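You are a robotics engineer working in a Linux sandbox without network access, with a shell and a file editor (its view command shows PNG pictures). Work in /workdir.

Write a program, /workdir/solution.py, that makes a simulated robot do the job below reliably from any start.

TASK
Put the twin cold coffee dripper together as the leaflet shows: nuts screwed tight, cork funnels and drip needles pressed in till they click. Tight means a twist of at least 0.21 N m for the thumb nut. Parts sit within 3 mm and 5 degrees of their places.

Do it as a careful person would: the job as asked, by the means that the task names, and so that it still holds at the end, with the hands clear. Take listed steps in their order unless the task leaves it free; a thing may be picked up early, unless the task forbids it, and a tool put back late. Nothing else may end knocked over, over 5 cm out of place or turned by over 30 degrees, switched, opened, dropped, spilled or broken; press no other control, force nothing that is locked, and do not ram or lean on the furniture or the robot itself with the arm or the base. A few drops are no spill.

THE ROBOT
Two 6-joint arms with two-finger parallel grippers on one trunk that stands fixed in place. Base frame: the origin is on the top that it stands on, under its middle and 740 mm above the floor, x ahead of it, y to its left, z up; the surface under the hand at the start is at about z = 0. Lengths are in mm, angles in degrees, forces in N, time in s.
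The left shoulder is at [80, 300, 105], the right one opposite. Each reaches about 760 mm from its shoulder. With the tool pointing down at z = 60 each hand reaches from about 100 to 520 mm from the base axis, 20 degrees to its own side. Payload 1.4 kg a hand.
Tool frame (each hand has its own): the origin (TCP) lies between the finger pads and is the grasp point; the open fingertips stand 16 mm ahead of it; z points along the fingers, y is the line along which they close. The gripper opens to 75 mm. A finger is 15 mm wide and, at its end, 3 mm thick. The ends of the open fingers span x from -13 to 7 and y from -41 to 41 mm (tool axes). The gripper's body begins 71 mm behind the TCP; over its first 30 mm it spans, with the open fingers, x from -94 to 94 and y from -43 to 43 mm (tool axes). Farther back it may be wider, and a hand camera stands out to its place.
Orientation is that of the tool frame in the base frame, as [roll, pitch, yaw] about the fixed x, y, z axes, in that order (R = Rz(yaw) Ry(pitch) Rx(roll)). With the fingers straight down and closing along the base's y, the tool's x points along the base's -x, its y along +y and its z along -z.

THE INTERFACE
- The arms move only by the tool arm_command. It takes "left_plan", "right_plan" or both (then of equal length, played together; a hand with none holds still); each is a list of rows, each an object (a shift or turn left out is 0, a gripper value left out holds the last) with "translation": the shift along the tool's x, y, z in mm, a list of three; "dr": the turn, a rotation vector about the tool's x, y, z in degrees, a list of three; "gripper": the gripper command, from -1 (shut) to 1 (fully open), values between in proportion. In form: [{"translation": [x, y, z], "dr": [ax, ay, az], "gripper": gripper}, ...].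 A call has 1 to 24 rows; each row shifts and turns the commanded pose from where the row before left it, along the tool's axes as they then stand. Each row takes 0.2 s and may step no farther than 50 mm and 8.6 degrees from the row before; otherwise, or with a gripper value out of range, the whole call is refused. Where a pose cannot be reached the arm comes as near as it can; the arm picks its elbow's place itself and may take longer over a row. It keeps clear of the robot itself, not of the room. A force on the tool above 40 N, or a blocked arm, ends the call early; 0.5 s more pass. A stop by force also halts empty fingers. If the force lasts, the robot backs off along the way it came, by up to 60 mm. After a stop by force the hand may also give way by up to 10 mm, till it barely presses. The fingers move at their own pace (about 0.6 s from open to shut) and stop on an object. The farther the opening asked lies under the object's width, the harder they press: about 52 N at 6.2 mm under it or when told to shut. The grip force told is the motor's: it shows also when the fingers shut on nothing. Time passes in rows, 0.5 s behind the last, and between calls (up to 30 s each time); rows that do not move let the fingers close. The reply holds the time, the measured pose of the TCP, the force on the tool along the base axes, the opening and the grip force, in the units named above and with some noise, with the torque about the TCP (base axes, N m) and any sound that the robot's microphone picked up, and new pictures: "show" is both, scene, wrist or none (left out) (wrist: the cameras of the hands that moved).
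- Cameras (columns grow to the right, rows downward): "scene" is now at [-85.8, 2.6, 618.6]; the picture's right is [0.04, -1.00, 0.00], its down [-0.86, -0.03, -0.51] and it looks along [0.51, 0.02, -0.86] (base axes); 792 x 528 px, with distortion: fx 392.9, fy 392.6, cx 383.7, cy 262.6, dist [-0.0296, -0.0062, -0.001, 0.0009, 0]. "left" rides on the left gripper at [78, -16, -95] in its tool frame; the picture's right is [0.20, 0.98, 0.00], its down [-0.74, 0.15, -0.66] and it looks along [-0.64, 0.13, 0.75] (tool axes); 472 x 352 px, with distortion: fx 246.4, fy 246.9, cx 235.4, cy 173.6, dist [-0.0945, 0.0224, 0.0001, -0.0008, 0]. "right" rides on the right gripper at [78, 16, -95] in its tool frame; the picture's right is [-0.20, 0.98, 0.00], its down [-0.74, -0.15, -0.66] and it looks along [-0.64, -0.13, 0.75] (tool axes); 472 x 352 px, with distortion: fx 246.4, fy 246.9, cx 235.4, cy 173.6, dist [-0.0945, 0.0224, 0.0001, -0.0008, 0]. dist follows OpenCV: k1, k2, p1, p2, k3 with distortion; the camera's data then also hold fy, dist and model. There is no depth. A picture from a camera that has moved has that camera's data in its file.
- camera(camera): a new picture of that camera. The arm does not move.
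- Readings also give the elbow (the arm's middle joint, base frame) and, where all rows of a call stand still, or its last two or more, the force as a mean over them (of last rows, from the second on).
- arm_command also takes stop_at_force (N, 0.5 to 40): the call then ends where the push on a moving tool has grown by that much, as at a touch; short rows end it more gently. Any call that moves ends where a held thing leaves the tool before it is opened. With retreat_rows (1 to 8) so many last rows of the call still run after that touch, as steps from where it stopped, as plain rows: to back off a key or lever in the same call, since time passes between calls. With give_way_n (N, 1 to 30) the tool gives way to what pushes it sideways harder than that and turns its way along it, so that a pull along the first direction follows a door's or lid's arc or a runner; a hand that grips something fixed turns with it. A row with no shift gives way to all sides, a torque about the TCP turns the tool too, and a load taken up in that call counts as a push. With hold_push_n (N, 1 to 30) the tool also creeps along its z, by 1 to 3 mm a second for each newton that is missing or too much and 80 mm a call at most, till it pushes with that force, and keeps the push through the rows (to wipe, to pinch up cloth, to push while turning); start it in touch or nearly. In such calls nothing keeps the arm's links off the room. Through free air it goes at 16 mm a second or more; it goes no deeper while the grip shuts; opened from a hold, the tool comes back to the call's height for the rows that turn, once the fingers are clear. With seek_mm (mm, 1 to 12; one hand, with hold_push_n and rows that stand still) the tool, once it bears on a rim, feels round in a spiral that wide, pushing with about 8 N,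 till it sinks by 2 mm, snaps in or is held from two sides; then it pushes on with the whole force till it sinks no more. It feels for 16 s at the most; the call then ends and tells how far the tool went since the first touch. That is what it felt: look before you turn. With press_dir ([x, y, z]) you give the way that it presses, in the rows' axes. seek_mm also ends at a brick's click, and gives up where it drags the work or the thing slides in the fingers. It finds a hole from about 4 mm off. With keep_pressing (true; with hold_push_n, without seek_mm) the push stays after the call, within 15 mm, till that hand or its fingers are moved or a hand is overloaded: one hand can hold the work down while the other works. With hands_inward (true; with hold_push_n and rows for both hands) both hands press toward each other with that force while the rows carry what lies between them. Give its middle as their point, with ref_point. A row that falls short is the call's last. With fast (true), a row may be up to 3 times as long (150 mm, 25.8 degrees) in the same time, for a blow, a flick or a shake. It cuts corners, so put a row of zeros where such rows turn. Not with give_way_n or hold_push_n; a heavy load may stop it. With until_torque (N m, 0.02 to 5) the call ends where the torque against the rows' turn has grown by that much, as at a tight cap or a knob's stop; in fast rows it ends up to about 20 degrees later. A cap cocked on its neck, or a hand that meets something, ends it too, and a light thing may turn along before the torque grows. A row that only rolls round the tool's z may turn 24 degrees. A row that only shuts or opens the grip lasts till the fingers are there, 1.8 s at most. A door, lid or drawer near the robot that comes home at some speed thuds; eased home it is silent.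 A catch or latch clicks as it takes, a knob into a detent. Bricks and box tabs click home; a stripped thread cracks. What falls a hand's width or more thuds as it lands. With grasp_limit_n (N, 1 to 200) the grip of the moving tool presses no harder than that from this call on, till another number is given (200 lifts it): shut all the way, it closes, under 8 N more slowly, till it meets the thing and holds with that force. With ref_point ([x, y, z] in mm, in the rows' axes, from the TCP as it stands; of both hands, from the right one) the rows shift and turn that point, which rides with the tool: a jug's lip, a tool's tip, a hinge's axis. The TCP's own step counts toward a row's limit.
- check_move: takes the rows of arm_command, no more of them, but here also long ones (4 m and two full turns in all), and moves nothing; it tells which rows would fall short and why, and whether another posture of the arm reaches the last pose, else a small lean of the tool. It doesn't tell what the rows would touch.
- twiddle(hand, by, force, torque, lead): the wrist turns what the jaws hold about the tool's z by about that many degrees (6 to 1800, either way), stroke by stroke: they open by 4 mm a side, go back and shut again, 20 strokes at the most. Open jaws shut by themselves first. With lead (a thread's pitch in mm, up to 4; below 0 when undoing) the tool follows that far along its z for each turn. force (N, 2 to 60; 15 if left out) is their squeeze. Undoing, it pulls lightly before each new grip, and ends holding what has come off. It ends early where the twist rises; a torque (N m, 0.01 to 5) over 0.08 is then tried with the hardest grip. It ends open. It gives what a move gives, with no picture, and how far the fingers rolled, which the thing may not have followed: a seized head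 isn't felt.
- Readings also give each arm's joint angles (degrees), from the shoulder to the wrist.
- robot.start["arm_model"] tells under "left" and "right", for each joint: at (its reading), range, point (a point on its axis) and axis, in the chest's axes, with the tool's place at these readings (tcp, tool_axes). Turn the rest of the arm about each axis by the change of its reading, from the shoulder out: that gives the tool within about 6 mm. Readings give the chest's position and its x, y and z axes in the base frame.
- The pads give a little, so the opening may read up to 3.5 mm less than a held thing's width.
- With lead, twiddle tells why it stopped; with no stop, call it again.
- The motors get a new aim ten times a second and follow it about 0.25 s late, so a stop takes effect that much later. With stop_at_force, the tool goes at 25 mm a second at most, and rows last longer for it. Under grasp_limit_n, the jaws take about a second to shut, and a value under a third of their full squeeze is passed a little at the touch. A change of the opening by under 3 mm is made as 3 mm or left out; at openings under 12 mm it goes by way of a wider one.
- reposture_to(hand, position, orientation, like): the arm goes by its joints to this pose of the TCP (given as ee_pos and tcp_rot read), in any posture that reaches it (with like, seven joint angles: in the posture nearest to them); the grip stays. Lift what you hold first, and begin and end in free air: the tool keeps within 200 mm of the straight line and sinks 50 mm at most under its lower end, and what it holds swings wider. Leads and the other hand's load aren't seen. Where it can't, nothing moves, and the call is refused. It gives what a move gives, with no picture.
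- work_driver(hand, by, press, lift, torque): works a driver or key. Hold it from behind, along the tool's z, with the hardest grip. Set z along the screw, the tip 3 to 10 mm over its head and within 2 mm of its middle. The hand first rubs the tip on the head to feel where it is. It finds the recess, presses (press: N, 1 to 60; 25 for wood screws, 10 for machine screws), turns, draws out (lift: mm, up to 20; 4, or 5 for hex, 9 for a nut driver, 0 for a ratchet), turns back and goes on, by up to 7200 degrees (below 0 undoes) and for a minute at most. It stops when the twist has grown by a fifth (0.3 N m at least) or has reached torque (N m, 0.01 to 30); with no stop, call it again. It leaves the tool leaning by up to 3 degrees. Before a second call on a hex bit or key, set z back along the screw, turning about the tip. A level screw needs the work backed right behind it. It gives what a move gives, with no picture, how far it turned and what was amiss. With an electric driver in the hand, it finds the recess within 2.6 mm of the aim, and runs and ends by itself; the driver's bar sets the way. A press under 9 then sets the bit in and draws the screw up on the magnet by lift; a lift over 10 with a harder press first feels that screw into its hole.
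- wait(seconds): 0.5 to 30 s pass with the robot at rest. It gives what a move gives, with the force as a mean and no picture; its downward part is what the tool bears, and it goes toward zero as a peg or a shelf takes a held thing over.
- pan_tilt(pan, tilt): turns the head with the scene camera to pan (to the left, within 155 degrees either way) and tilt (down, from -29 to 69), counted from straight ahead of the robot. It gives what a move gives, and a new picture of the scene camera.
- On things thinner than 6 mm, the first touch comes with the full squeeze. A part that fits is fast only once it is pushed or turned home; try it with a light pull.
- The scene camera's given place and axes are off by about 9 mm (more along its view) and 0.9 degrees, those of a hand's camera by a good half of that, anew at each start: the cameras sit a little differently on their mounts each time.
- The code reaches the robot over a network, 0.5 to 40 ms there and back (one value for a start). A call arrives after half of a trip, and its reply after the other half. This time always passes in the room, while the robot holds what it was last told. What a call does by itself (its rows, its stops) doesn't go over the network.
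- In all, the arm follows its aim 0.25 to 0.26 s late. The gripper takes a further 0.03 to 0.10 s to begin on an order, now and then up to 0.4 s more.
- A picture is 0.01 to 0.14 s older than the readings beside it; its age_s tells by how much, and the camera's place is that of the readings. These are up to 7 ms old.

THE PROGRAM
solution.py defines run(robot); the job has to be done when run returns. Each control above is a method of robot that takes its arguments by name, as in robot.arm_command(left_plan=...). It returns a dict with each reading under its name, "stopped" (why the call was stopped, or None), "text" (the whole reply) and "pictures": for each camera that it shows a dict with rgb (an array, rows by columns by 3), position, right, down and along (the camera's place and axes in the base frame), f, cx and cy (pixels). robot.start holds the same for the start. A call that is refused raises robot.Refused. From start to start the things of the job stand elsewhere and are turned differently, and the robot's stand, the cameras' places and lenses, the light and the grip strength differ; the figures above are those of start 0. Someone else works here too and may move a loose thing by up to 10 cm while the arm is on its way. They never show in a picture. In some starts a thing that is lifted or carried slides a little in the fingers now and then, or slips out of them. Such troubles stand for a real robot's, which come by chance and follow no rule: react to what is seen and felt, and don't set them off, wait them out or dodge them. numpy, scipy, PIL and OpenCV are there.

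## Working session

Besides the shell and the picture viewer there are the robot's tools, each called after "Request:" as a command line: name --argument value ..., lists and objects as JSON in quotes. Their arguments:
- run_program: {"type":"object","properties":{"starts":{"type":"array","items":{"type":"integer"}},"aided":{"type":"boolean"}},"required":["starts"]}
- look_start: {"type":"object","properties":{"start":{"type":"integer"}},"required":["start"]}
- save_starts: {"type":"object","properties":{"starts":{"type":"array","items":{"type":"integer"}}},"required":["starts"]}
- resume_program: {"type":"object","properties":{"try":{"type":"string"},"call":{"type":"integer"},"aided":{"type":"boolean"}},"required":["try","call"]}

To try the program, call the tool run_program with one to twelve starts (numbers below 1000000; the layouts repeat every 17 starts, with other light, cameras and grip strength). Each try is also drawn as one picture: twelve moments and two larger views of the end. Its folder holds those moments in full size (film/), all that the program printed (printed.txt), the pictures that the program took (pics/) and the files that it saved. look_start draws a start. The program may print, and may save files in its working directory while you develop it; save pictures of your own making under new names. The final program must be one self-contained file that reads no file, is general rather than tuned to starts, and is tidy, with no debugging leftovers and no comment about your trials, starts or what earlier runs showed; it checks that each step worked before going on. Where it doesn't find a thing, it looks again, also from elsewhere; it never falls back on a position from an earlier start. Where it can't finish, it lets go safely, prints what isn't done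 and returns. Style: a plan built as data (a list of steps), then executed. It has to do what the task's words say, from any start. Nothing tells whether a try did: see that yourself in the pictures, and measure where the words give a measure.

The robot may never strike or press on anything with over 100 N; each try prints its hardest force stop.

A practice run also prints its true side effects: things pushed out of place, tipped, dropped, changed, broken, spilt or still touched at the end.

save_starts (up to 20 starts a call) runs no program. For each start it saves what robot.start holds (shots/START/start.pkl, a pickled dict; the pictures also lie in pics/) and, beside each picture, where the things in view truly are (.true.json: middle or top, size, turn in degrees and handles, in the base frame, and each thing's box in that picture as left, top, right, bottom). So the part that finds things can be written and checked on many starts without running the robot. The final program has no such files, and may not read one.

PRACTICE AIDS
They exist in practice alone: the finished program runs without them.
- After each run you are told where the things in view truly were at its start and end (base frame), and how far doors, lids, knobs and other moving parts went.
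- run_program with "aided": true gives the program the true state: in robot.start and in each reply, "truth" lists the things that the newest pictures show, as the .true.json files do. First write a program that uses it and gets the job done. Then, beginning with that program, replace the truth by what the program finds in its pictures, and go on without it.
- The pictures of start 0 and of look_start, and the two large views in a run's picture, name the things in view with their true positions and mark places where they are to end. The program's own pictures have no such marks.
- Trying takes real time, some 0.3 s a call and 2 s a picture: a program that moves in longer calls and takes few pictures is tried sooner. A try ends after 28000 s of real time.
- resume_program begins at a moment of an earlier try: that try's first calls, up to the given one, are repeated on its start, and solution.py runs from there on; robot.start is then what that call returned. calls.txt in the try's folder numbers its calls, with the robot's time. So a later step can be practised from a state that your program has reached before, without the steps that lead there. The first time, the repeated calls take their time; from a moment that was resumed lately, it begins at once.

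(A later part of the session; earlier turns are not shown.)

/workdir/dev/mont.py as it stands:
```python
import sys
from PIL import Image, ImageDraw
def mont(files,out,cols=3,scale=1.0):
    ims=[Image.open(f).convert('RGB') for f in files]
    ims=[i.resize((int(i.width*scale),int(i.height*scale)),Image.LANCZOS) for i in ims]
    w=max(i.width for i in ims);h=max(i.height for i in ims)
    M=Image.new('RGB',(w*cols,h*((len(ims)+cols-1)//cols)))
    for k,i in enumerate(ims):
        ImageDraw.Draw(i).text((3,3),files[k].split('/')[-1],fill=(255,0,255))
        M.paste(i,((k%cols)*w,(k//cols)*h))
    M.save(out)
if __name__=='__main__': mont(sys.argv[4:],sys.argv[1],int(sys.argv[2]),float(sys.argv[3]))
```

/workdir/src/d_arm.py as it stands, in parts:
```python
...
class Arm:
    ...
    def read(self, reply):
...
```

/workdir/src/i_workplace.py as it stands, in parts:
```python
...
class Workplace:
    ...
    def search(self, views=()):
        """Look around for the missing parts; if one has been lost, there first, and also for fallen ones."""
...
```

```bash
cd /workdir/runs/054_start51; python3 /workdir/dev/mont.py /tmp/m1.png 2 1.0 v091_look.jpg v097_look.jpg v098_inhand.jpg v103_verify.jpg; ls /workdir/start0/pics; ls pics | head -3
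```

```text
000_left.json
000_left.png
000_right.json
000_right.png
000_scene.json
000_scene.png
000_left.json
000_left.png
000_right.json
```

View /tmp/m1.png

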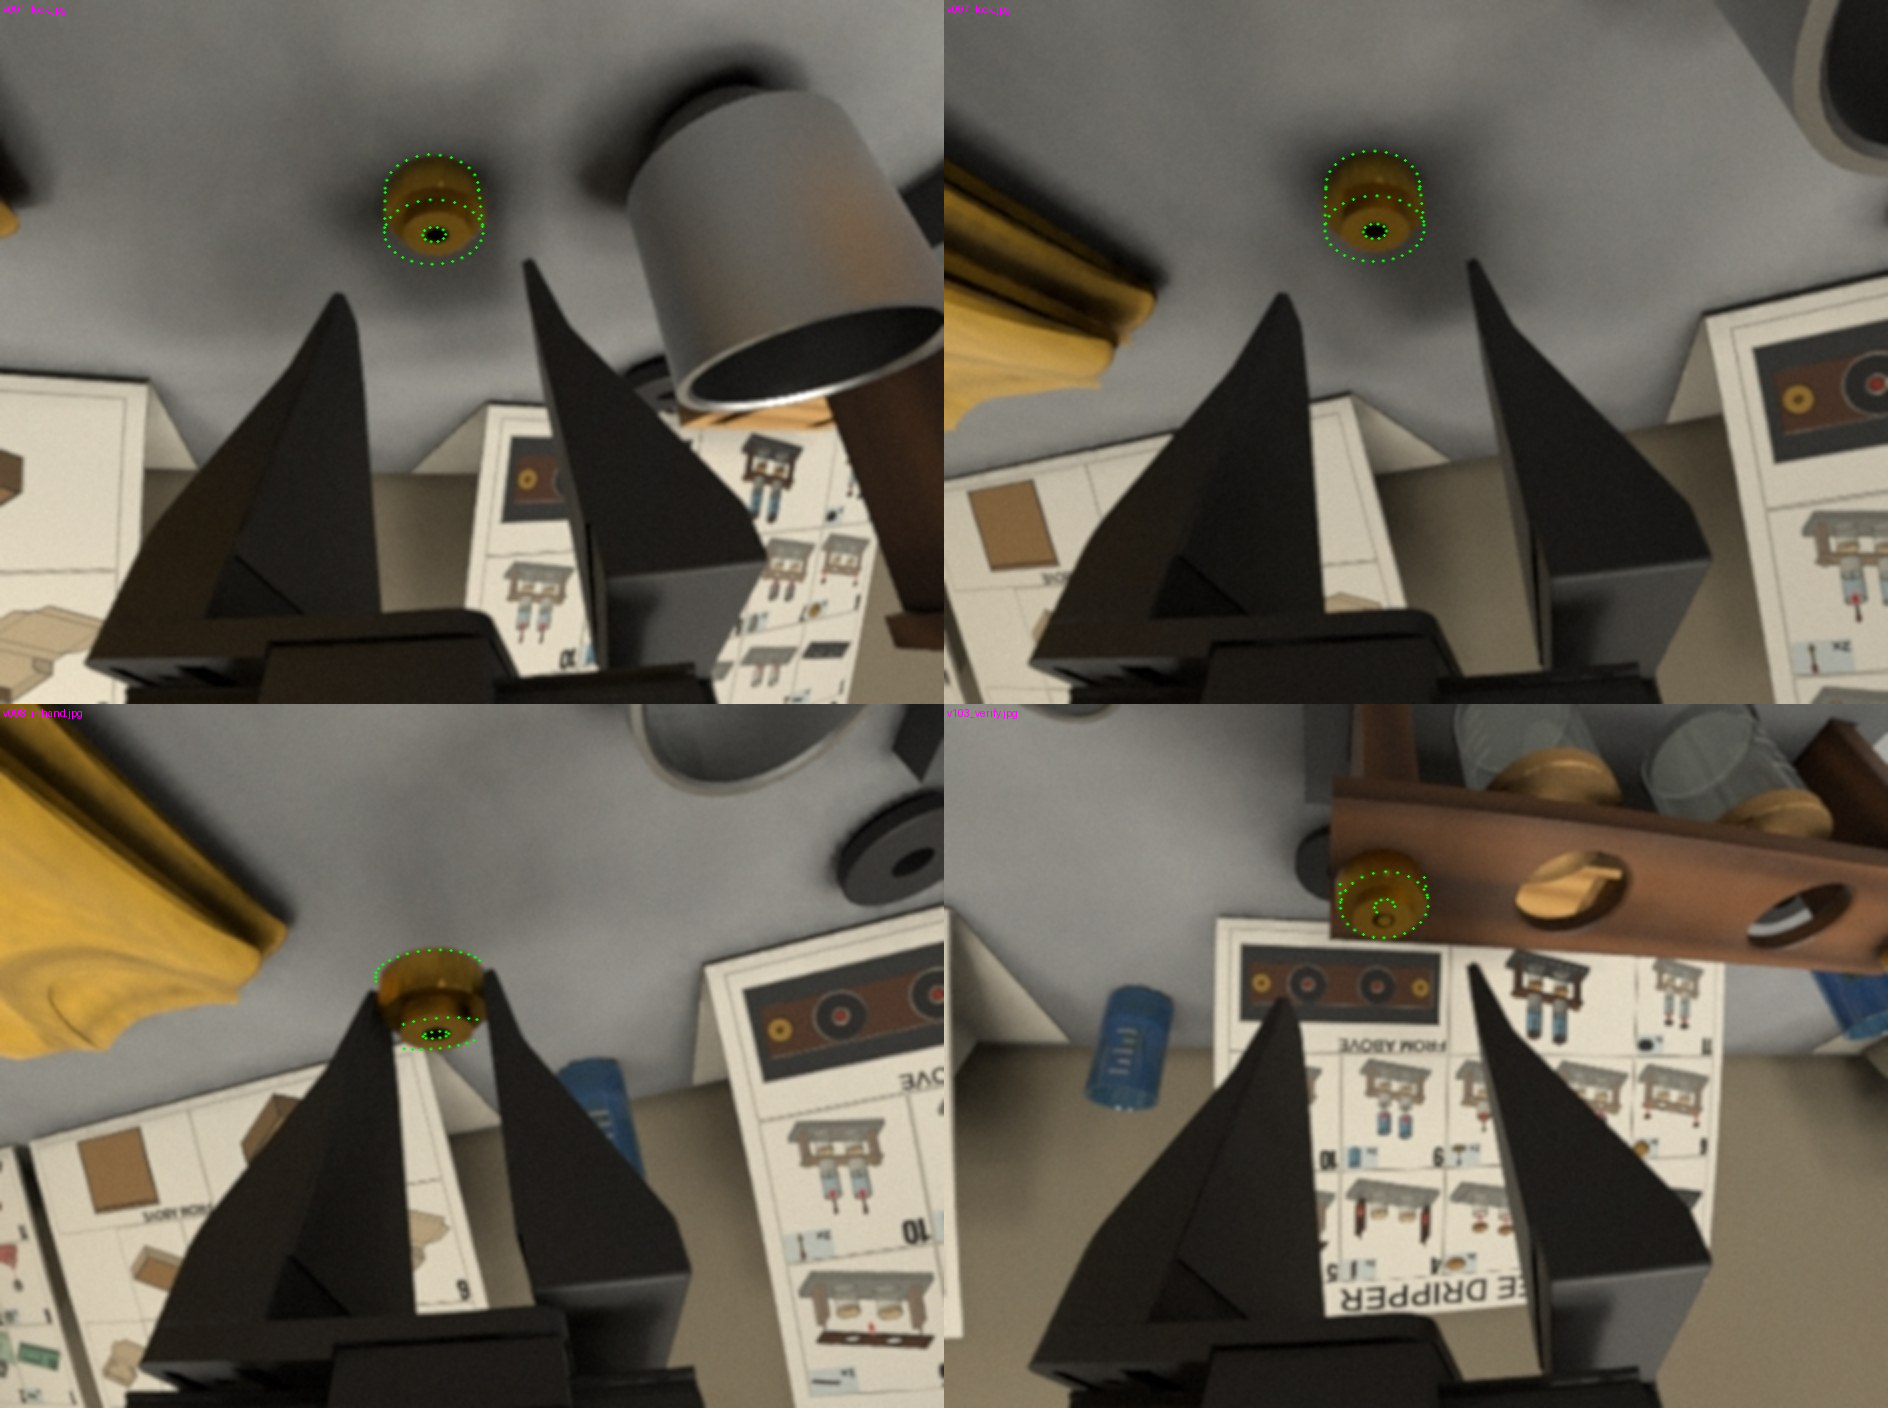

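```bash
cd /workdir; cat > dev/stack.py <<'E'
import glob,re,sys,numpy as np,collections
np.set_printoptions(precision=2,suppress=True,linewidth=200)
Y0=[-30,70,70,270,-80,270,-230,170,70,270,20,-30,70,270,270,170,270]
HOLD={'flask':None,'cork':'flask','leg':None,'shelf':None,'nut':'leg','cup':'shelf','filter':'cup','tank':'cup','needle':'tank','lid':'tank'}
vec=lambda s:[np.array(x.split(),float) for x in re.findall(r'\[([-0-9. e]+)\]',s)]
R=collections.defaultdict(list)
for f in sorted(sum([glob.glob(f'runs/{p}_start*/log.txt') for p in sys.argv[1:]],[])):
    y0=Y0[int(re.search(r'start(\d+)',f)[1])%17];L=open(f).read().split('\n');pos={};head=0;low=[];ih=[];last={}
    for i,l in enumerate(L):
        if l.startswith('bring'): head=float(l.split()[-1]);ih=[]
        if l.startswith('inhand'): ih.append(vec(l)[0])
        if l.startswith('goal'): low=[];goal=vec(l)
        if l.startswith('poise'): po=vec(l)[0]
        if l.startswith('lower'): low.append(vec(l)[0])
        if l.startswith('VERIFY'):
            m=re.match(r'VERIFY \w+ the (left |right |)(\w+)',l);side,kind=m[1].strip(),m[2]
            t=next((x for x in L[i+1:i+3] if 'truth' in x),None)
            if not t: continue
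            c=np.array(eval(re.search(r'\[.*?\]',t)[0]));s={'left':1,'right':-1,'':0}[side]
            d=c[:2]-[370,y0+s*(115 if kind in('leg','nut') else 50)]
            if np.abs(d).max()>6: continue
            pos[kind,side]=d;h=HOLD[kind];hd=np.zeros(2) if h is None else pos.get((h,'' if h=='shelf' else side))
            if hd is None: continue
            a=np.radians(head);M=np.array([[np.cos(a),np.sin(a)],[-np.sin(a),np.cos(a)]])
            bel=low[-1][:2]+(0.5*low[0][:2] if len(low)>1 else 0)
            R[kind].append(dict(abs=M@d,hold=M@hd,rel=M@(d-hd),bel=M@bel,po=M@po[:2],ih=np.mean(ih,0)[:2],ver=M@vec(l)[0][:2],tilt=M@np.array([low[-1][4],-low[-1][3]]),run=f[5:16],side=side,head=head))
for k in ('flask','cup','filter','tank','lid'):
    r=R[k];g=lambda n:np.array([x[n] for x in r]);print(k,len(r))
    for n in ('abs','hold','rel','bel','po','ih','ver','tilt'):
        print('   ',n,'mean',g(n).mean(0),'sd',g(n).std(0),'corr rel',np.array([np.corrcoef(g(n)[:,j],g('rel')[:,j])[0,1] for j in (0,1)]),'corr abs',np.array([np.corrcoef(g(n)[:,j],g('abs')[:,j])[0,1] for j in (0,1)]))
E
python3 dev/stack.py 052 054 2>/dev/null
```

```text
flask 40
    abs mean [0.27 0.11] sd [0.92 0.59] corr rel [1. 1.] corr abs [1. 1.]
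    hold mean [0. 0.] sd [0. 0.] corr rel [nan nan] corr abs [nan nan]
    rel mean [0.27 0.11] sd [0.92 0.59] corr rel [1. 1.] corr abs [1. 1.]
    bel mean [-0.89  0.09] sd [0.96 0.45] corr rel [ 0.43 -0.18] corr abs [ 0.43 -0.18]
    po mean [-0.13  0.01] sd [0.38 0.34] corr rel [-0.24  0.28] corr abs [-0.24  0.28]
    ih mean [1.17 0.05] sd [1.03 0.19] corr rel [-0.04  0.39] corr abs [-0.04  0.39]
    ver mean [-0.5 -0.5] sd [0.96 1.58] corr rel [ 0.46 -0.22] corr abs [ 0.46 -0.22]
    tilt mean [ 0.05 -0.01] sd [0.19 0.11] corr rel [-0.3  0.2] corr abs [-0.3  0.2]
cup 32
    abs mean [0.33 0.04] sd [1.09 0.66] corr rel [0.79 0.72] corr abs [1. 1.]
    hold mean [ 0.05 -0.09] sd [0.76 0.69] corr rel [-0.48 -0.76] corr abs [ 0.16 -0.1 ]
    rel mean [0.28 0.12] sd [1.22 1.  ] corr rel [1. 1.] corr abs [0.79 0.72]
    bel mean [0.85 0.03] sd [0.71 0.53] corr rel [-0.05  0.35] corr abs [0.09 0.28]
    po mean [-0.14 -0.06] sd [0.41 0.41] corr rel [0.15 0.32] corr abs [0.17 0.46]
    ih mean [0.53 0.  ] sd [0.76 0.11] corr rel [0.24 0.15] corr abs [ 0.38 -0.04]
    ver mean [0.36 0.28] sd [1.09 1.08] corr rel [-0.06  0.31] corr abs [0.14 0.46]
    tilt mean [-0.15  0.  ] sd [0.21 0.12] corr rel [-0.06  0.12] corr abs [0.13 0.29]
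filter 32
    abs mean [ 1.06 -0.1 ] sd [1.07 0.98] corr rel [0.62 0.66] corr abs [1. 1.]
    hold mean [ 0.38 -0.38] sd [0.93 0.75] corr rel [-0.42 -0.19] corr abs [0.45 0.61]
    rel mean [0.68 0.28] sd [1.06 0.8 ] corr rel [1. 1.] corr abs [0.62 0.66]
    bel mean [0.59 0.05] sd [0.79 0.56] corr rel [0.51 0.33] corr abs [0.62 0.33]
    po mean [-0.08  0.02] sd [0.42 0.46] corr rel [-0.27  0.36] corr abs [-0.28  0.21]
    ih mean [0.47 0.04] sd [0.83 0.08] corr rel [ 0.29 -0.23] corr abs [0.32 0.09]
    ver mean [0.86 0.12] sd [1.64 1.52] corr rel [-0.07 -0.14] corr abs [-0.04 -0.27]
    tilt mean [-0.19  0.01] sd [0.16 0.12] corr rel [0.32 0.05] corr abs [0.3  0.35]
tank 32
    abs mean [-0.02 -0.21] sd [0.99 0.66] corr rel [0.54 0.23] corr abs [1. 1.]
    hold mean [ 0.29 -0.27] sd [1.01 0.74] corr rel [-0.56 -0.49] corr abs [0.4  0.74]
    rel mean [-0.31  0.06] sd [1.1  0.51] corr rel [1. 1.] corr abs [0.54 0.23]
    bel mean [ 1.33 -0.09] sd [1.14 0.47] corr rel [-0.27  0.08] corr abs [-0.37 -0.28]
    po mean [-0.11  0.08] sd [0.41 0.39] corr rel [-0.29  0.48] corr abs [-0.34  0.46]
    ih mean [-0.69 -0.01] sd [1.22 0.12] corr rel [0.48 0.01] corr abs [0.53 0.05]
    ver mean [-0.31 -0.66] sd [2.23 3.26] corr rel [0.28 0.31] corr abs [0.31 0.2 ]
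    tilt mean [-0.43  0.07] sd [0.28 0.17] corr rel [0.21 0.3 ] corr abs [0.09 0.15]
lid 32
    abs mean [ 1.25 -0.11] sd [0.81 1.05] corr rel [0.32 0.74] corr abs [1. 1.]
    hold mean [ 0.12 -0.23] sd [0.94 0.72] corr rel [-0.57 -0.18] corr abs [0.6  0.53]
    rel mean [1.13 0.12] sd [0.8 0.9] corr rel [1. 1.] corr abs [0.32 0.74]
    bel mean [ 0.18 -0.04] sd [0.53 0.29] corr rel [0.46 0.18] corr abs [0.39 0.05]
    po mean [-0.22 -0.01] sd [0.37 0.38] corr rel [ 0.19 -0.21] corr abs [ 0.1 -0.1]
    ih mean [1.31 0.04] sd [0.64 0.07] corr rel [-0.25 -0.07] corr abs [-0.12 -0.11]
    ver mean [-0.26 -0.01] sd [0.62 0.69] corr rel [ 0.03 -0.29] corr abs [-0.17 -0.15]
    tilt mean [-0.26  0.03] sd [0.27 0.15] corr rel [-0.08 -0.3 ] corr abs [ 0.02 -0.26]
```

```bash
cd /workdir; cat > dev/final.py <<'E'
import glob,re,sys,numpy as np,collections
np.set_printoptions(precision=2,suppress=True,linewidth=200)
Y0=[-30,70,70,270,-80,270,-230,170,70,270,20,-30,70,270,270,170,270]
rows=[]
for f in sorted(sum([glob.glob(f'runs/{p}_start*/log.txt') for p in sys.argv[1:]],[])):
    y0=Y0[int(re.search(r'start(\d+)',f)[1])%17];T=open(f).read();L=T.split('\n')
    fin=[l for l in L if l.startswith('FINAL')]
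    if not fin: continue
    fin=eval(fin[0][6:])
    for s,side in((1,'left'),(-1,'right')):
        p={k:np.array(c[:2])-[370,y0+50*s] for k,c,t in fin if abs(c[0]-370)<8 and abs(c[1]-y0-50*s)<8 and c[2]>140}
        if not all(k in p for k in('cup','tank','lid')): continue
        v={}
        for i,l in enumerate(L):
            m=re.match(r'VERIFY \w+ the '+side+r' (cup|tank|lid|needle)',l)
            if m:
                t=next((x for x in L[i+1:i+3] if 'truth' in x),None)
                if t: v[m[1]]=np.array(eval(re.search(r'\[.*?\]',t)[0])[:2])-[370,y0+50*s]
        seg=T[T.rindex(f'STEP press the {side} needle'):];m=re.search(r'softness (\w+) (\S+) (\S+) (\S+)',seg[:seg.index('STEP',5)])
        print(f[5:16],side[0],'placed cup',v.get('cup'),'tank',v.get('tank'),'| final cup',p['cup'],'tank',p['tank'],'lid',p['lid'],m and m.groups())
        rows.append([*p['cup'],*(p['tank']-p['cup']),*(p['lid']-p['tank']),*p['lid'],*(p['tank']-v['tank'])])
rows=np.array(rows);print('cup, tank-cup, lid-tank, lid, tank moved');print(rows.mean(0));print(rows.std(0))
E
python3 dev/final.py 052 054; awk '/^STEP press the right needle/,/^STEP fit the left lid/' runs/054_start54/log.txt | cut -c1-220
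```

```text
052_start27 l placed cup [-1. -1.] tank [-1. -1.] | final cup [ 0. -1.] tank [-1. -2.] lid [-2. -2.] ('left', '4.89', '49.47', '-79.45')
052_start27 r placed cup [ 1. -1.] tank [-1.  0.] | final cup [0. 0.] tank [0. 1.] lid [1. 1.] ('right', '5.25', '57.69', '89.78')
052_start28 l placed cup [-1. -1.] tank [ 0. -1.] | final cup [ 0. -1.] tank [ 1. -2.] lid [ 1. -1.] ('left', '5.46', '58.33', '-90.59')
052_start28 r placed cup [ 1. -1.] tank [1. 0.] | final cup [1. 0.] tank [1. 1.] lid [1. 1.] ('right', '5.26', '57.54', '80.02')
052_start29 l placed cup [0. 0.] tank [-1.  0.] | final cup [ 1. -1.] tank [ 1. -1.] lid [ 1. -1.] ('left', '4.85', '49.57', '-69.91')
052_start29 r placed cup [ 1. -1.] tank [ 0. -1.] | final cup [ 1. -1.] tank [ 1. -1.] lid [ 1. -1.] ('left', '5.39', '61.83', '10.1')
052_start31 l placed cup [ 0. -1.] tank [0. 0.] | final cup [ 0. -1.] tank [ 1. -1.] lid [ 1. -1.] ('left', '4.47', '57.84', '-39.75')
052_start31 r placed cup [1. 0.] tank [1. 0.] | final cup [1. 0.] tank [1. 0.] lid [2. 0.] ('left', '4.58', '57.95', '30.32')
052_start32 l placed cup [2. 0.] tank [2. 0.] | final cup [2. 0.] tank [2. 0.] lid [2. 0.] ('left', '4.62', '57.87', '29.39')
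052_start32 r placed cup [ 1. -1.] tank [-1.  0.] | final cup [ 1. -1.] tank [ 1. -1.] lid [ 2. -1.] ('left', '4.96', '61.96', '19.25')
052_start33 l placed cup [-1. -1.] tank [ 0. -1.] | final cup [1. 0.] tank [1. 0.] lid [1. 0.] ('left', '4.56', '50.06', '40.02')
052_start33 r placed cup [2. 0.] tank [2. 0.] | final cup [2. 0.] tank [2. 0.] lid [3. 0.] ('left', '4.46', '57.87', '30.09')
052_start34 l placed cup [-1.  0.] tank [ 2. -1.] | final cup [ 1. -1.] tank [ 1. -1.] lid [ 1. -1.] ('left', '5.61', '61.57', '10.17')
052_start34 r placed cup [ 1. -1.] tank [ 1. -1.] | final cup [2. 0.] tank [2. 1.] lid [2. 1.] ('right', '4.81', '49.85', '80.59')
052_start35 l placed cup [1. 0.] tank [0. 1.] | final cup [1. 1.] tank [2. 1.] lid [2. 1.] ('left', '5.1', '61.77', '19.86')
052_start35 r placed cup [2. 0.] tank [ 0. -1.] | final cup [ 1. -1.] tank [ 1. -1.] lid [ 1. -2.] ('left', '5.63', '61.67', '9.99')
054_start47 l placed cup [-1. -1.] tank [ 0. -1.] | final cup [ 0. -1.] tank [1. 0.] lid [1. 0.] ('left', '4.6', '49.97', '40.65')
054_start47 r placed cup [1. 1.] tank [1. 1.] | final cup [2. 0.] tank [2. 1.] lid [2. 1.] ('left', '4.54', '57.82', '30.45')
054_start48 l placed cup [-2.  0.] tank [-2.  0.] | final cup [-2.  0.] tank [-1.  0.] lid [-1.  0.] ('left', '4.4', '57.9', '-40.45')
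054_start48 r placed cup [0. 0.] tank [0. 0.] | final cup [1. 0.] tank [2. 0.] lid [2. 0.] ('left', '4.54', '57.69', '29.97')
054_start50 l placed cup [-1.  0.] tank [-2.  0.] | final cup [0. 0.] tank [0. 1.] lid [0. 1.] ('left', '4.56', '49.56', '39.33')
054_start50 r placed cup [1. 1.] tank [-1.  1.] | final cup [1. 1.] tank [1. 1.] lid [1. 1.] ('left', '4.45', '57.66', '29.23')
054_start52 l placed cup [1. 0.] tank [0. 1.] | final cup [1. 1.] tank [1. 1.] lid [1. 1.] ('left', '5.04', '61.58', '20.08')
054_start52 r placed cup [1. 0.] tank [ 0. -1.] | final cup [1. 0.] tank [ 1. -1.] lid [ 1. -1.] ('left', '5.6', '61.61', '10.22')
054_start53 l placed cup [-1.  0.] tank [-1. -1.] | final cup [0. 0.] tank [0. 0.] lid [0. 1.] ('left', '4.96', '61.75', '19.66')
054_start53 r placed cup [1. 0.] tank [0. 0.] | final cup [2. 0.] tank [2. 0.] lid [2. 1.] ('left', '5.54', '61.58', '9.8')
054_start54 l placed cup [ 1. -1.] tank [ 1. -1.] | final cup [ 1. -1.] tank [2. 0.] lid [2. 0.] ('left', '4.52', '50.11', '40.79')
054_start54 r placed cup [ 0. -1.] tank [ 0. -1.] | final cup [ 0. -2.] tank [ 1. -2.] lid [ 0. -3.] ('left', '4.62', '49.87', '-49.2')
054_start55 l placed cup [-1. -1.] tank [0. 0.] | final cup [0. 0.] tank [0. 0.] lid [0. 1.] ('right', '5.42', '61.75', '-9.69')
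054_start55 r placed cup [ 1. -1.] tank [0. 0.] | final cup [1. 0.] tank [1. 1.] lid [1. 1.] ('right', '4.69', '49.81', '69.77')
054_start56 l placed cup [0. 0.] tank [0. 0.] | final cup [ 1. -1.] tank [ 1. -1.] lid [ 2. -1.] ('left', '4.56', '58.07', '-40.17')
054_start56 r placed cup [1. 0.] tank [0. 0.] | final cup [ 1. -1.] tank [ 2. -1.] lid [ 1. -1.] ('left', '4.53', '58.1', '-60.26')
cup, tank-cup, lid-tank, lid, tank moved
[ 0.78 -0.34  0.25  0.16  0.06  0.06  1.09 -0.12  1.    0.06]
[0.82 0.69 0.5  0.57 0.5  0.43 0.98 1.08 0.75 0.79]
STEP press the right needle state_454.pkl sim 950.1 real 1491
route 1 [  8.95 -16.71  78.71  72.86  43.01  46.13]
  #455 arm_command left t=953.0 real=2.9 rows=9 F=[-0.1, -1.2, 0.9] w=33.7 
  #456 arm_command left t=955.1 real=3.0 rows=8 F=[-2.1, 0.6, -3.3] w=33.7 
locate [-1.01 -1.06 -0.75 -0.17  0.05  0.  ] 0.74 {('shelf', 0.0): array([-0.65, -0.67])}
   pic v162_seat.jpg
  #457 arm_command left t=956.7 real=1.7 rows=3 F=[0.8, 1.2, 3.0] w=33.7 
settle [ 0.47 -0.03  1.07] [0.8, 1.2, 3.0]
  #458 arm_command left t=958.5 real=5.1 rows=5 F=[1.2, 1.2, 2.1] w=10.6 
softness left 4.62 49.87 -49.2
  #459 arm_command left t=959.6 real=4.0 rows=3 F=[-1.3, -0.9, 9.0] w=10.6 
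  #460 arm_command left t=960.5 real=3.7 rows=2 F=[-1.1, 0.1, 11.4] w=10.6 
press 19 [-1.72  1.89 -4.7 ]
  #461 arm_command left t=961.4 real=3.4 rows=2 F=[-1.0, -0.8, 13.5] w=10.6 {'heard': 'snap'}
press 19 [ 0.06  2.98 -7.33]
  #462 reposture_to left t=962.2 real=3.0 rows=0 F=[2.7, 1.1, 6.0] w=10.6 
  #463 arm_command left t=963.0 real=2.8 rows=1 F=[-1.7, 0.3, 0.0] w=10.6 
  #464 arm_command left t=964.5 real=2.8 rows=4 F=[-0.4, -0.7, -0.3] w=33.7 
  #465 arm_command left t=967.0 real=3.6 rows=10 F=[-1.5, -2.2, -3.6] w=33.7 
STEP fit the left lid state_465.pkl sim 967.0 real 1528
```

```bash
cd /workdir; grep -n "def on_table" -A8 src/c_*.py; awk '/^STEP fit the right flask/,0' runs/054_start49/log.txt | grep -v "^  #" | cut -c1-170 | head -70
```

```text
202:def on_table(points):
203-    """Which points are over the part of the table that the arms can reach."""
204-    with np.errstate(invalid="ignore"):
205-        return (points[..., 0] > 0) & (points[..., 0] < 740) & (np.abs(points[..., 1]) < 820)
206-
207-
208-def sample(image, pixels):
209-    flat = np.ascontiguousarray(pixels, np.float32).reshape(-1, 2)
210-    padded = np.resize(flat, (len(flat) // 1024 + 1, 1024, 2))
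STEP fit the right flask state_39.pkl sim 120.3 real 158
take flask [53.1  95.14 -0.  ] left 50.27 30.0 -130.0 to [370.98 113.32  19.  ] 0.0
route 1 [-66.44 -30.71 116.39  80.92  25.36  62.21]
review flask [53.1  95.14 -0.  ] [-2.82 -5.57  0.  ] 0.22
   pic v016_approach.jpg
review flask [50.28 89.57 -0.  ] [5.92 1.39 0.  ] 0.07
lost flask [50.28 89.57 -0.  ]
   pic v017_look.jpg
search ['flask'] [50.28 89.57 15.  ]
route 1 [-57.35 -24.52 121.03  80.94  21.28 -62.46]
   pic v018_search.jpg
fallen flask [(np.float64(0.05), array([  1.57, 131.08,  36.  ]), 0), (np.float64(0.05), array([ -4.03, 134.43,  27.  ]), 90), (np.float64(0.05), array([ -2.4 , 142.43,  
route 1 [135.  20.  55.  75.   0.   0.]
   pic v019_search.jpg
fallen flask [(np.float64(0.2), array([  0.4 , 136.34,  36.  ]), 0), (np.float64(0.07), array([  8.5 , 137.05,  27.  ]), 90), (np.float64(0.06), array([  2.24, 152.06,  2
route 1 [-72.87 -29.15 125.58  83.47  14.81 -79.37]
route 1 [-72.87 -29.15 125.58  83.47  14.81 -79.37]
free 0 [ -3.73 138.14  36.43] 0.0 34.46 0
free 0 [ -0.34 138.01  28.17] 2.56 39.24 0
free 0 [ -1.17 137.55  30.89] 1.65 55.42 0
examined flask [  0.4  136.34  36.  ] [ -1.16 137.54  30.29] 1.65 0.18
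   truth flask [-6.0, 138.0, 36.0] [0.0, 72.0] tilt 0 yaw 0.0 | believed-true [ 4.84 -0.46] -5.7 tilt 1.7
   pic v020_examine.jpg
   pic v021_examine.jpg
search ['flask'] [  0.4  136.34  15.  ]
route 1 [-100.36  -37.68  122.96   82.85    3.3   -74.47]
   pic v022_search.jpg
fallen flask [(np.float64(0.16), array([  0.4 , 130.38,  36.  ]), 0), (np.float64(0.11), array([ -3.22, 121.59,  27.  ]), 90), (np.float64(0.09), array([ 13.05, 113.57,  
search ['flask'] [ 90. 500.  15.]
route 1 [ 104.07  -26.95  119.8    80.39   11.81 -103.13]
   pic v023_search.jpg
fallen flask [(0.0, array([370.98, 113.32,  55.  ]), 0)]
search ['flask'] [ 630. -200.   15.]
route 3 [ -44.67   46.2    48.96   38.06   -6.84 -109.5 ]
   pic v024_search.jpg
fallen flask [(0.0, array([370.98, 113.32,  55.  ]), 0)]
search ['flask'] [370. 400.  15.]
route 3 [-16.65   4.25 106.42  75.66 -37.87  95.36]
   pic v025_search.jpg
fallen flask [(np.float64(0.07), array([ 35.04, 176.2 ,  27.  ]), 90), (np.float64(0.06), array([ 52.95, 170.52,  36.  ]), 0), (np.float64(0.05), array([ 46.18, 166.34,  
search ['flask'] [570. 580.  15.]
search ['flask'] [550. 120.  15.]
route 2 [-46.41  27.97  72.25  70.98 -44.63  85.6 ]
   pic v026_search.jpg
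fallen flask [(0.0, array([370.98, 113.32,  55.  ]), 0)]
search ['flask'] [ 70. 400.  15.]
search ['flask'] [ 270. -100.   15.]
route 2 [-50.58  29.9   62.08  80.34  14.9  -87.05]
   pic v027_search.jpg
fallen flask [(0.0, array([370.98, 113.32,  55.  ]), 0)]
search ['flask'] [170. 580.  15.]
route 2 [ 37.86  -1.74 107.33  77.32 -30.23  78.76]
   pic v028_search.jpg
fallen flask [(0.0, array([370.98, 113.32,  55.  ]), 0)]
search ['flask'] [650. 520.  15.]
search ['flask'] [410. 560.  15.]
route 3 [ -0.07  24.21  82.67  82.47 -50.91  76.76]
   pic v029_search.jpg
fallen flask [(0.0, array([370.98, 113.32,  55.  ]), 0)]
search ['flask'] [ 150. -240.   15.]
route 2 [-67.72  17.26  80.43  53.97  21.5  -84.36]
   pic v030_search.jpg
fallen flask [(0.0, array([370.98, 113.32,  55.  ]), 0)]
search ['flask'] [ 30. 540.  15.]
route 2 [ 51.33 -20.16 124.69  79.76 -34.71  82.04]
   pic v031_search.jpg
fallen flask [(0.0, array([370.98, 113.32,  55.  ]), 0)]
search ['flask'] [ 530. -100.   15.]
route 2 [-50.99  30.82  62.98  58.2  -23.63 112.09]
   pic v032_search.jpg
```

```bash
cd /workdir; python3 - <<'E'
import glob,re,numpy as np
# all moves by the other person: compare 'lost' and following 'found'
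for f in sorted(glob.glob('runs/0[345]*/log.txt')):
    L=open(f).read().split('\n')
    for i,l in enumerate(L):
        if l.startswith('lost') and re.search(r'-?0\. *\]',l):
            k=l.split()[1]
            nx=next((x for x in L[i+1:] if x.startswith(('found '+k,'take '+k,'TROUBLE'))),'')
            print(f[5:16],l[:50],'->',nx[:70])
E
```

```text
036_start1/ lost flask [ 128.06 -154.77   -0.  ] -> found flask [117.22 -57.24   0.  ] 0.41
039_start3/ lost cork [193.25 479.42   0.  ] -> found cork [117.38 476.62   0.  ] 0.9
039_start3/ lost cup [539.33 655.53   0.  ] -> found cup [411.06 -22.03   0.  ] 0.49
039_start5/ lost flask [130.68 467.56   0.  ] -> found flask [190.9  511.86   0.  ] 0.36
043_start12 lost flask [535.   364.81   0.  ] -> found flask [487.81 275.04   0.  ] 0.45
043_start16 lost nut [141.1  278.54  -0.  ] -> found nut [166.82 185.23  -0.  ] 0.85
043_start16 lost tank [629.58  -5.88   0.  ] -> found tank [580.35  -3.31  -0.  ] 0.62
043_start2/ lost cork [160.33 246.45  -0.  ] -> found cork [193.82 317.01   0.  ] 0.79
044_start12 lost nut [160.51 176.02  -0.  ] -> found nut [160.04 176.41   0.  ] 0.88
045_start5/ lost cork [157.59 641.1    0.  ] -> TROUBLE fit the right cork no cork is to be found
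047_start18 lost nut [203.39 307.16   0.  ] -> found nut [200.48 309.49   0.  ] 0.74
047_start18 lost cork [ 623.09 -221.06   -0.  ] -> found cork [ 621.69 -220.58   -0.  ] 0.86
047_start18 lost cork [ 621.69 -220.58   -0.  ] -> found cork [ 622.6  -218.82    0.  ] 0.87
047_start18 lost cork [ 623.62 -222.16    0.  ] -> found cork [ 621.49 -220.52   -0.  ] 0.84
047_start18 lost cork [ 622.76 -221.77   -0.  ] -> found cork [ 621.77 -220.76   -0.  ] 0.86
047_start18 lost cork [ 621.77 -220.76   -0.  ] -> TROUBLE fit the right cork there is no free way for the arm
047_start18 lost cork [ 623.32 -219.55    0.  ] -> found cork [ 612.64 -223.85    0.  ] 0.81
047_start18 lost cork [ 624.7  -208.05    0.  ] -> TROUBLE fit the right cork the right arm was stopped in row 3 (right h
047_start18 lost cork [ 625.21 -208.4     0.  ] -> found cork [ 623.96 -206.51    0.  ] 0.84
047_start18 lost cork [ 624.96 -208.2     0.  ] -> found cork [ 623.81 -206.08    0.  ] 0.84
047_start18 lost cork [ 623.81 -206.08    0.  ] -> found cork [ 624.12 -206.16    0.  ] 0.84
047_start18 lost cork [ 624.57 -208.08    0.  ] -> found cork [ 624.37 -206.63   -0.  ] 0.84
047_start18 lost cork [ 624.37 -207.89   -0.  ] -> found cork [ 624.06 -207.23   -0.  ] 0.83
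047_start21 lost nut [150.74 142.73   0.  ] -> found nut [ 59.08 171.     0.  ] 0.86
047_start23 lost cork [145.12 122.     0.  ] -> found cork [179.86  69.03   0.  ] 0.78
047_start23 lost leg [339.29 -19.63   0.  ] -> TROUBLE fit the left leg no leg is to be found
047_start24 lost flask [ 309.78 -142.29    0.  ] -> found flask [ 237.23 -168.71    0.  ] 0.44
047_start25 lost filter [ 620.47 -209.67    0.  ] -> found filter [ 530.84 -242.63    0.  ] 0.72
052_start33 lost lid [475.17 152.48   0.  ] -> found lid [489.95  57.61   0.  ] 0.87
052_start35 lost nut [204.01 305.84   0.  ] -> found nut [199.1  307.04   0.  ] 0.76
052_start35 lost cup [476.7  245.18  -0.  ] -> found cup [474.56 294.19   0.  ] 0.56
053_start38 lost flask [281.76 276.36  -0.  ] -> found flask [209.87 326.01   0.  ] 0.35
053_start40 lost leg [ 343.43 -503.48    0.  ] -> take leg [ 342.29 -384.67    8.77] right 34.17 65.0 -90.84 to [140. 10
053_start41 lost flask [ 302.79 -154.23    0.  ] -> found flask [ 371.69 -175.      0.  ] 0.29
053_start45 lost cork [297.92 219.73  -0.  ] -> take cork [ 306.04 -265.64   -0.  ] right 51.89 16.0 -10.0 to [380.29 
054_start47 lost nut [151.83 389.01  -0.  ] -> found nut [151.51 293.25  -0.  ] 0.68
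054_start49 lost flask [50.28 89.57 -0.  ] -> TROUBLE fit the right flask no flask is to be found
054_start53 lost flask [ 669.88 -224.86    0.  ] -> found flask [ 665.26 -224.14    0.  ] 0.28
054_start53 lost flask [ 665.26 -224.14    0.  ] -> found flask [ 670.24 -223.79    0.  ] 0.17
054_start54 lost flask [322.6  -56.24  -0.  ] -> take flask [337.28  37.18  -1.42] left 58.67 15.0 -40.0 to [376.   227
054_start55 lost cork [ 301.05 -349.05   -0.  ] -> found cork [ 266.24 -400.79    0.  ] 0.9
```

```bash
cd /workdir/runs/054_start49; python3 /workdir/dev/mont.py /tmp/m1.png 3 0.62 v016_approach.jpg v017_look.jpg v018_search.jpg v019_search.jpg v020_examine.jpg v022_search.jpg
```

```text
(no output)
```

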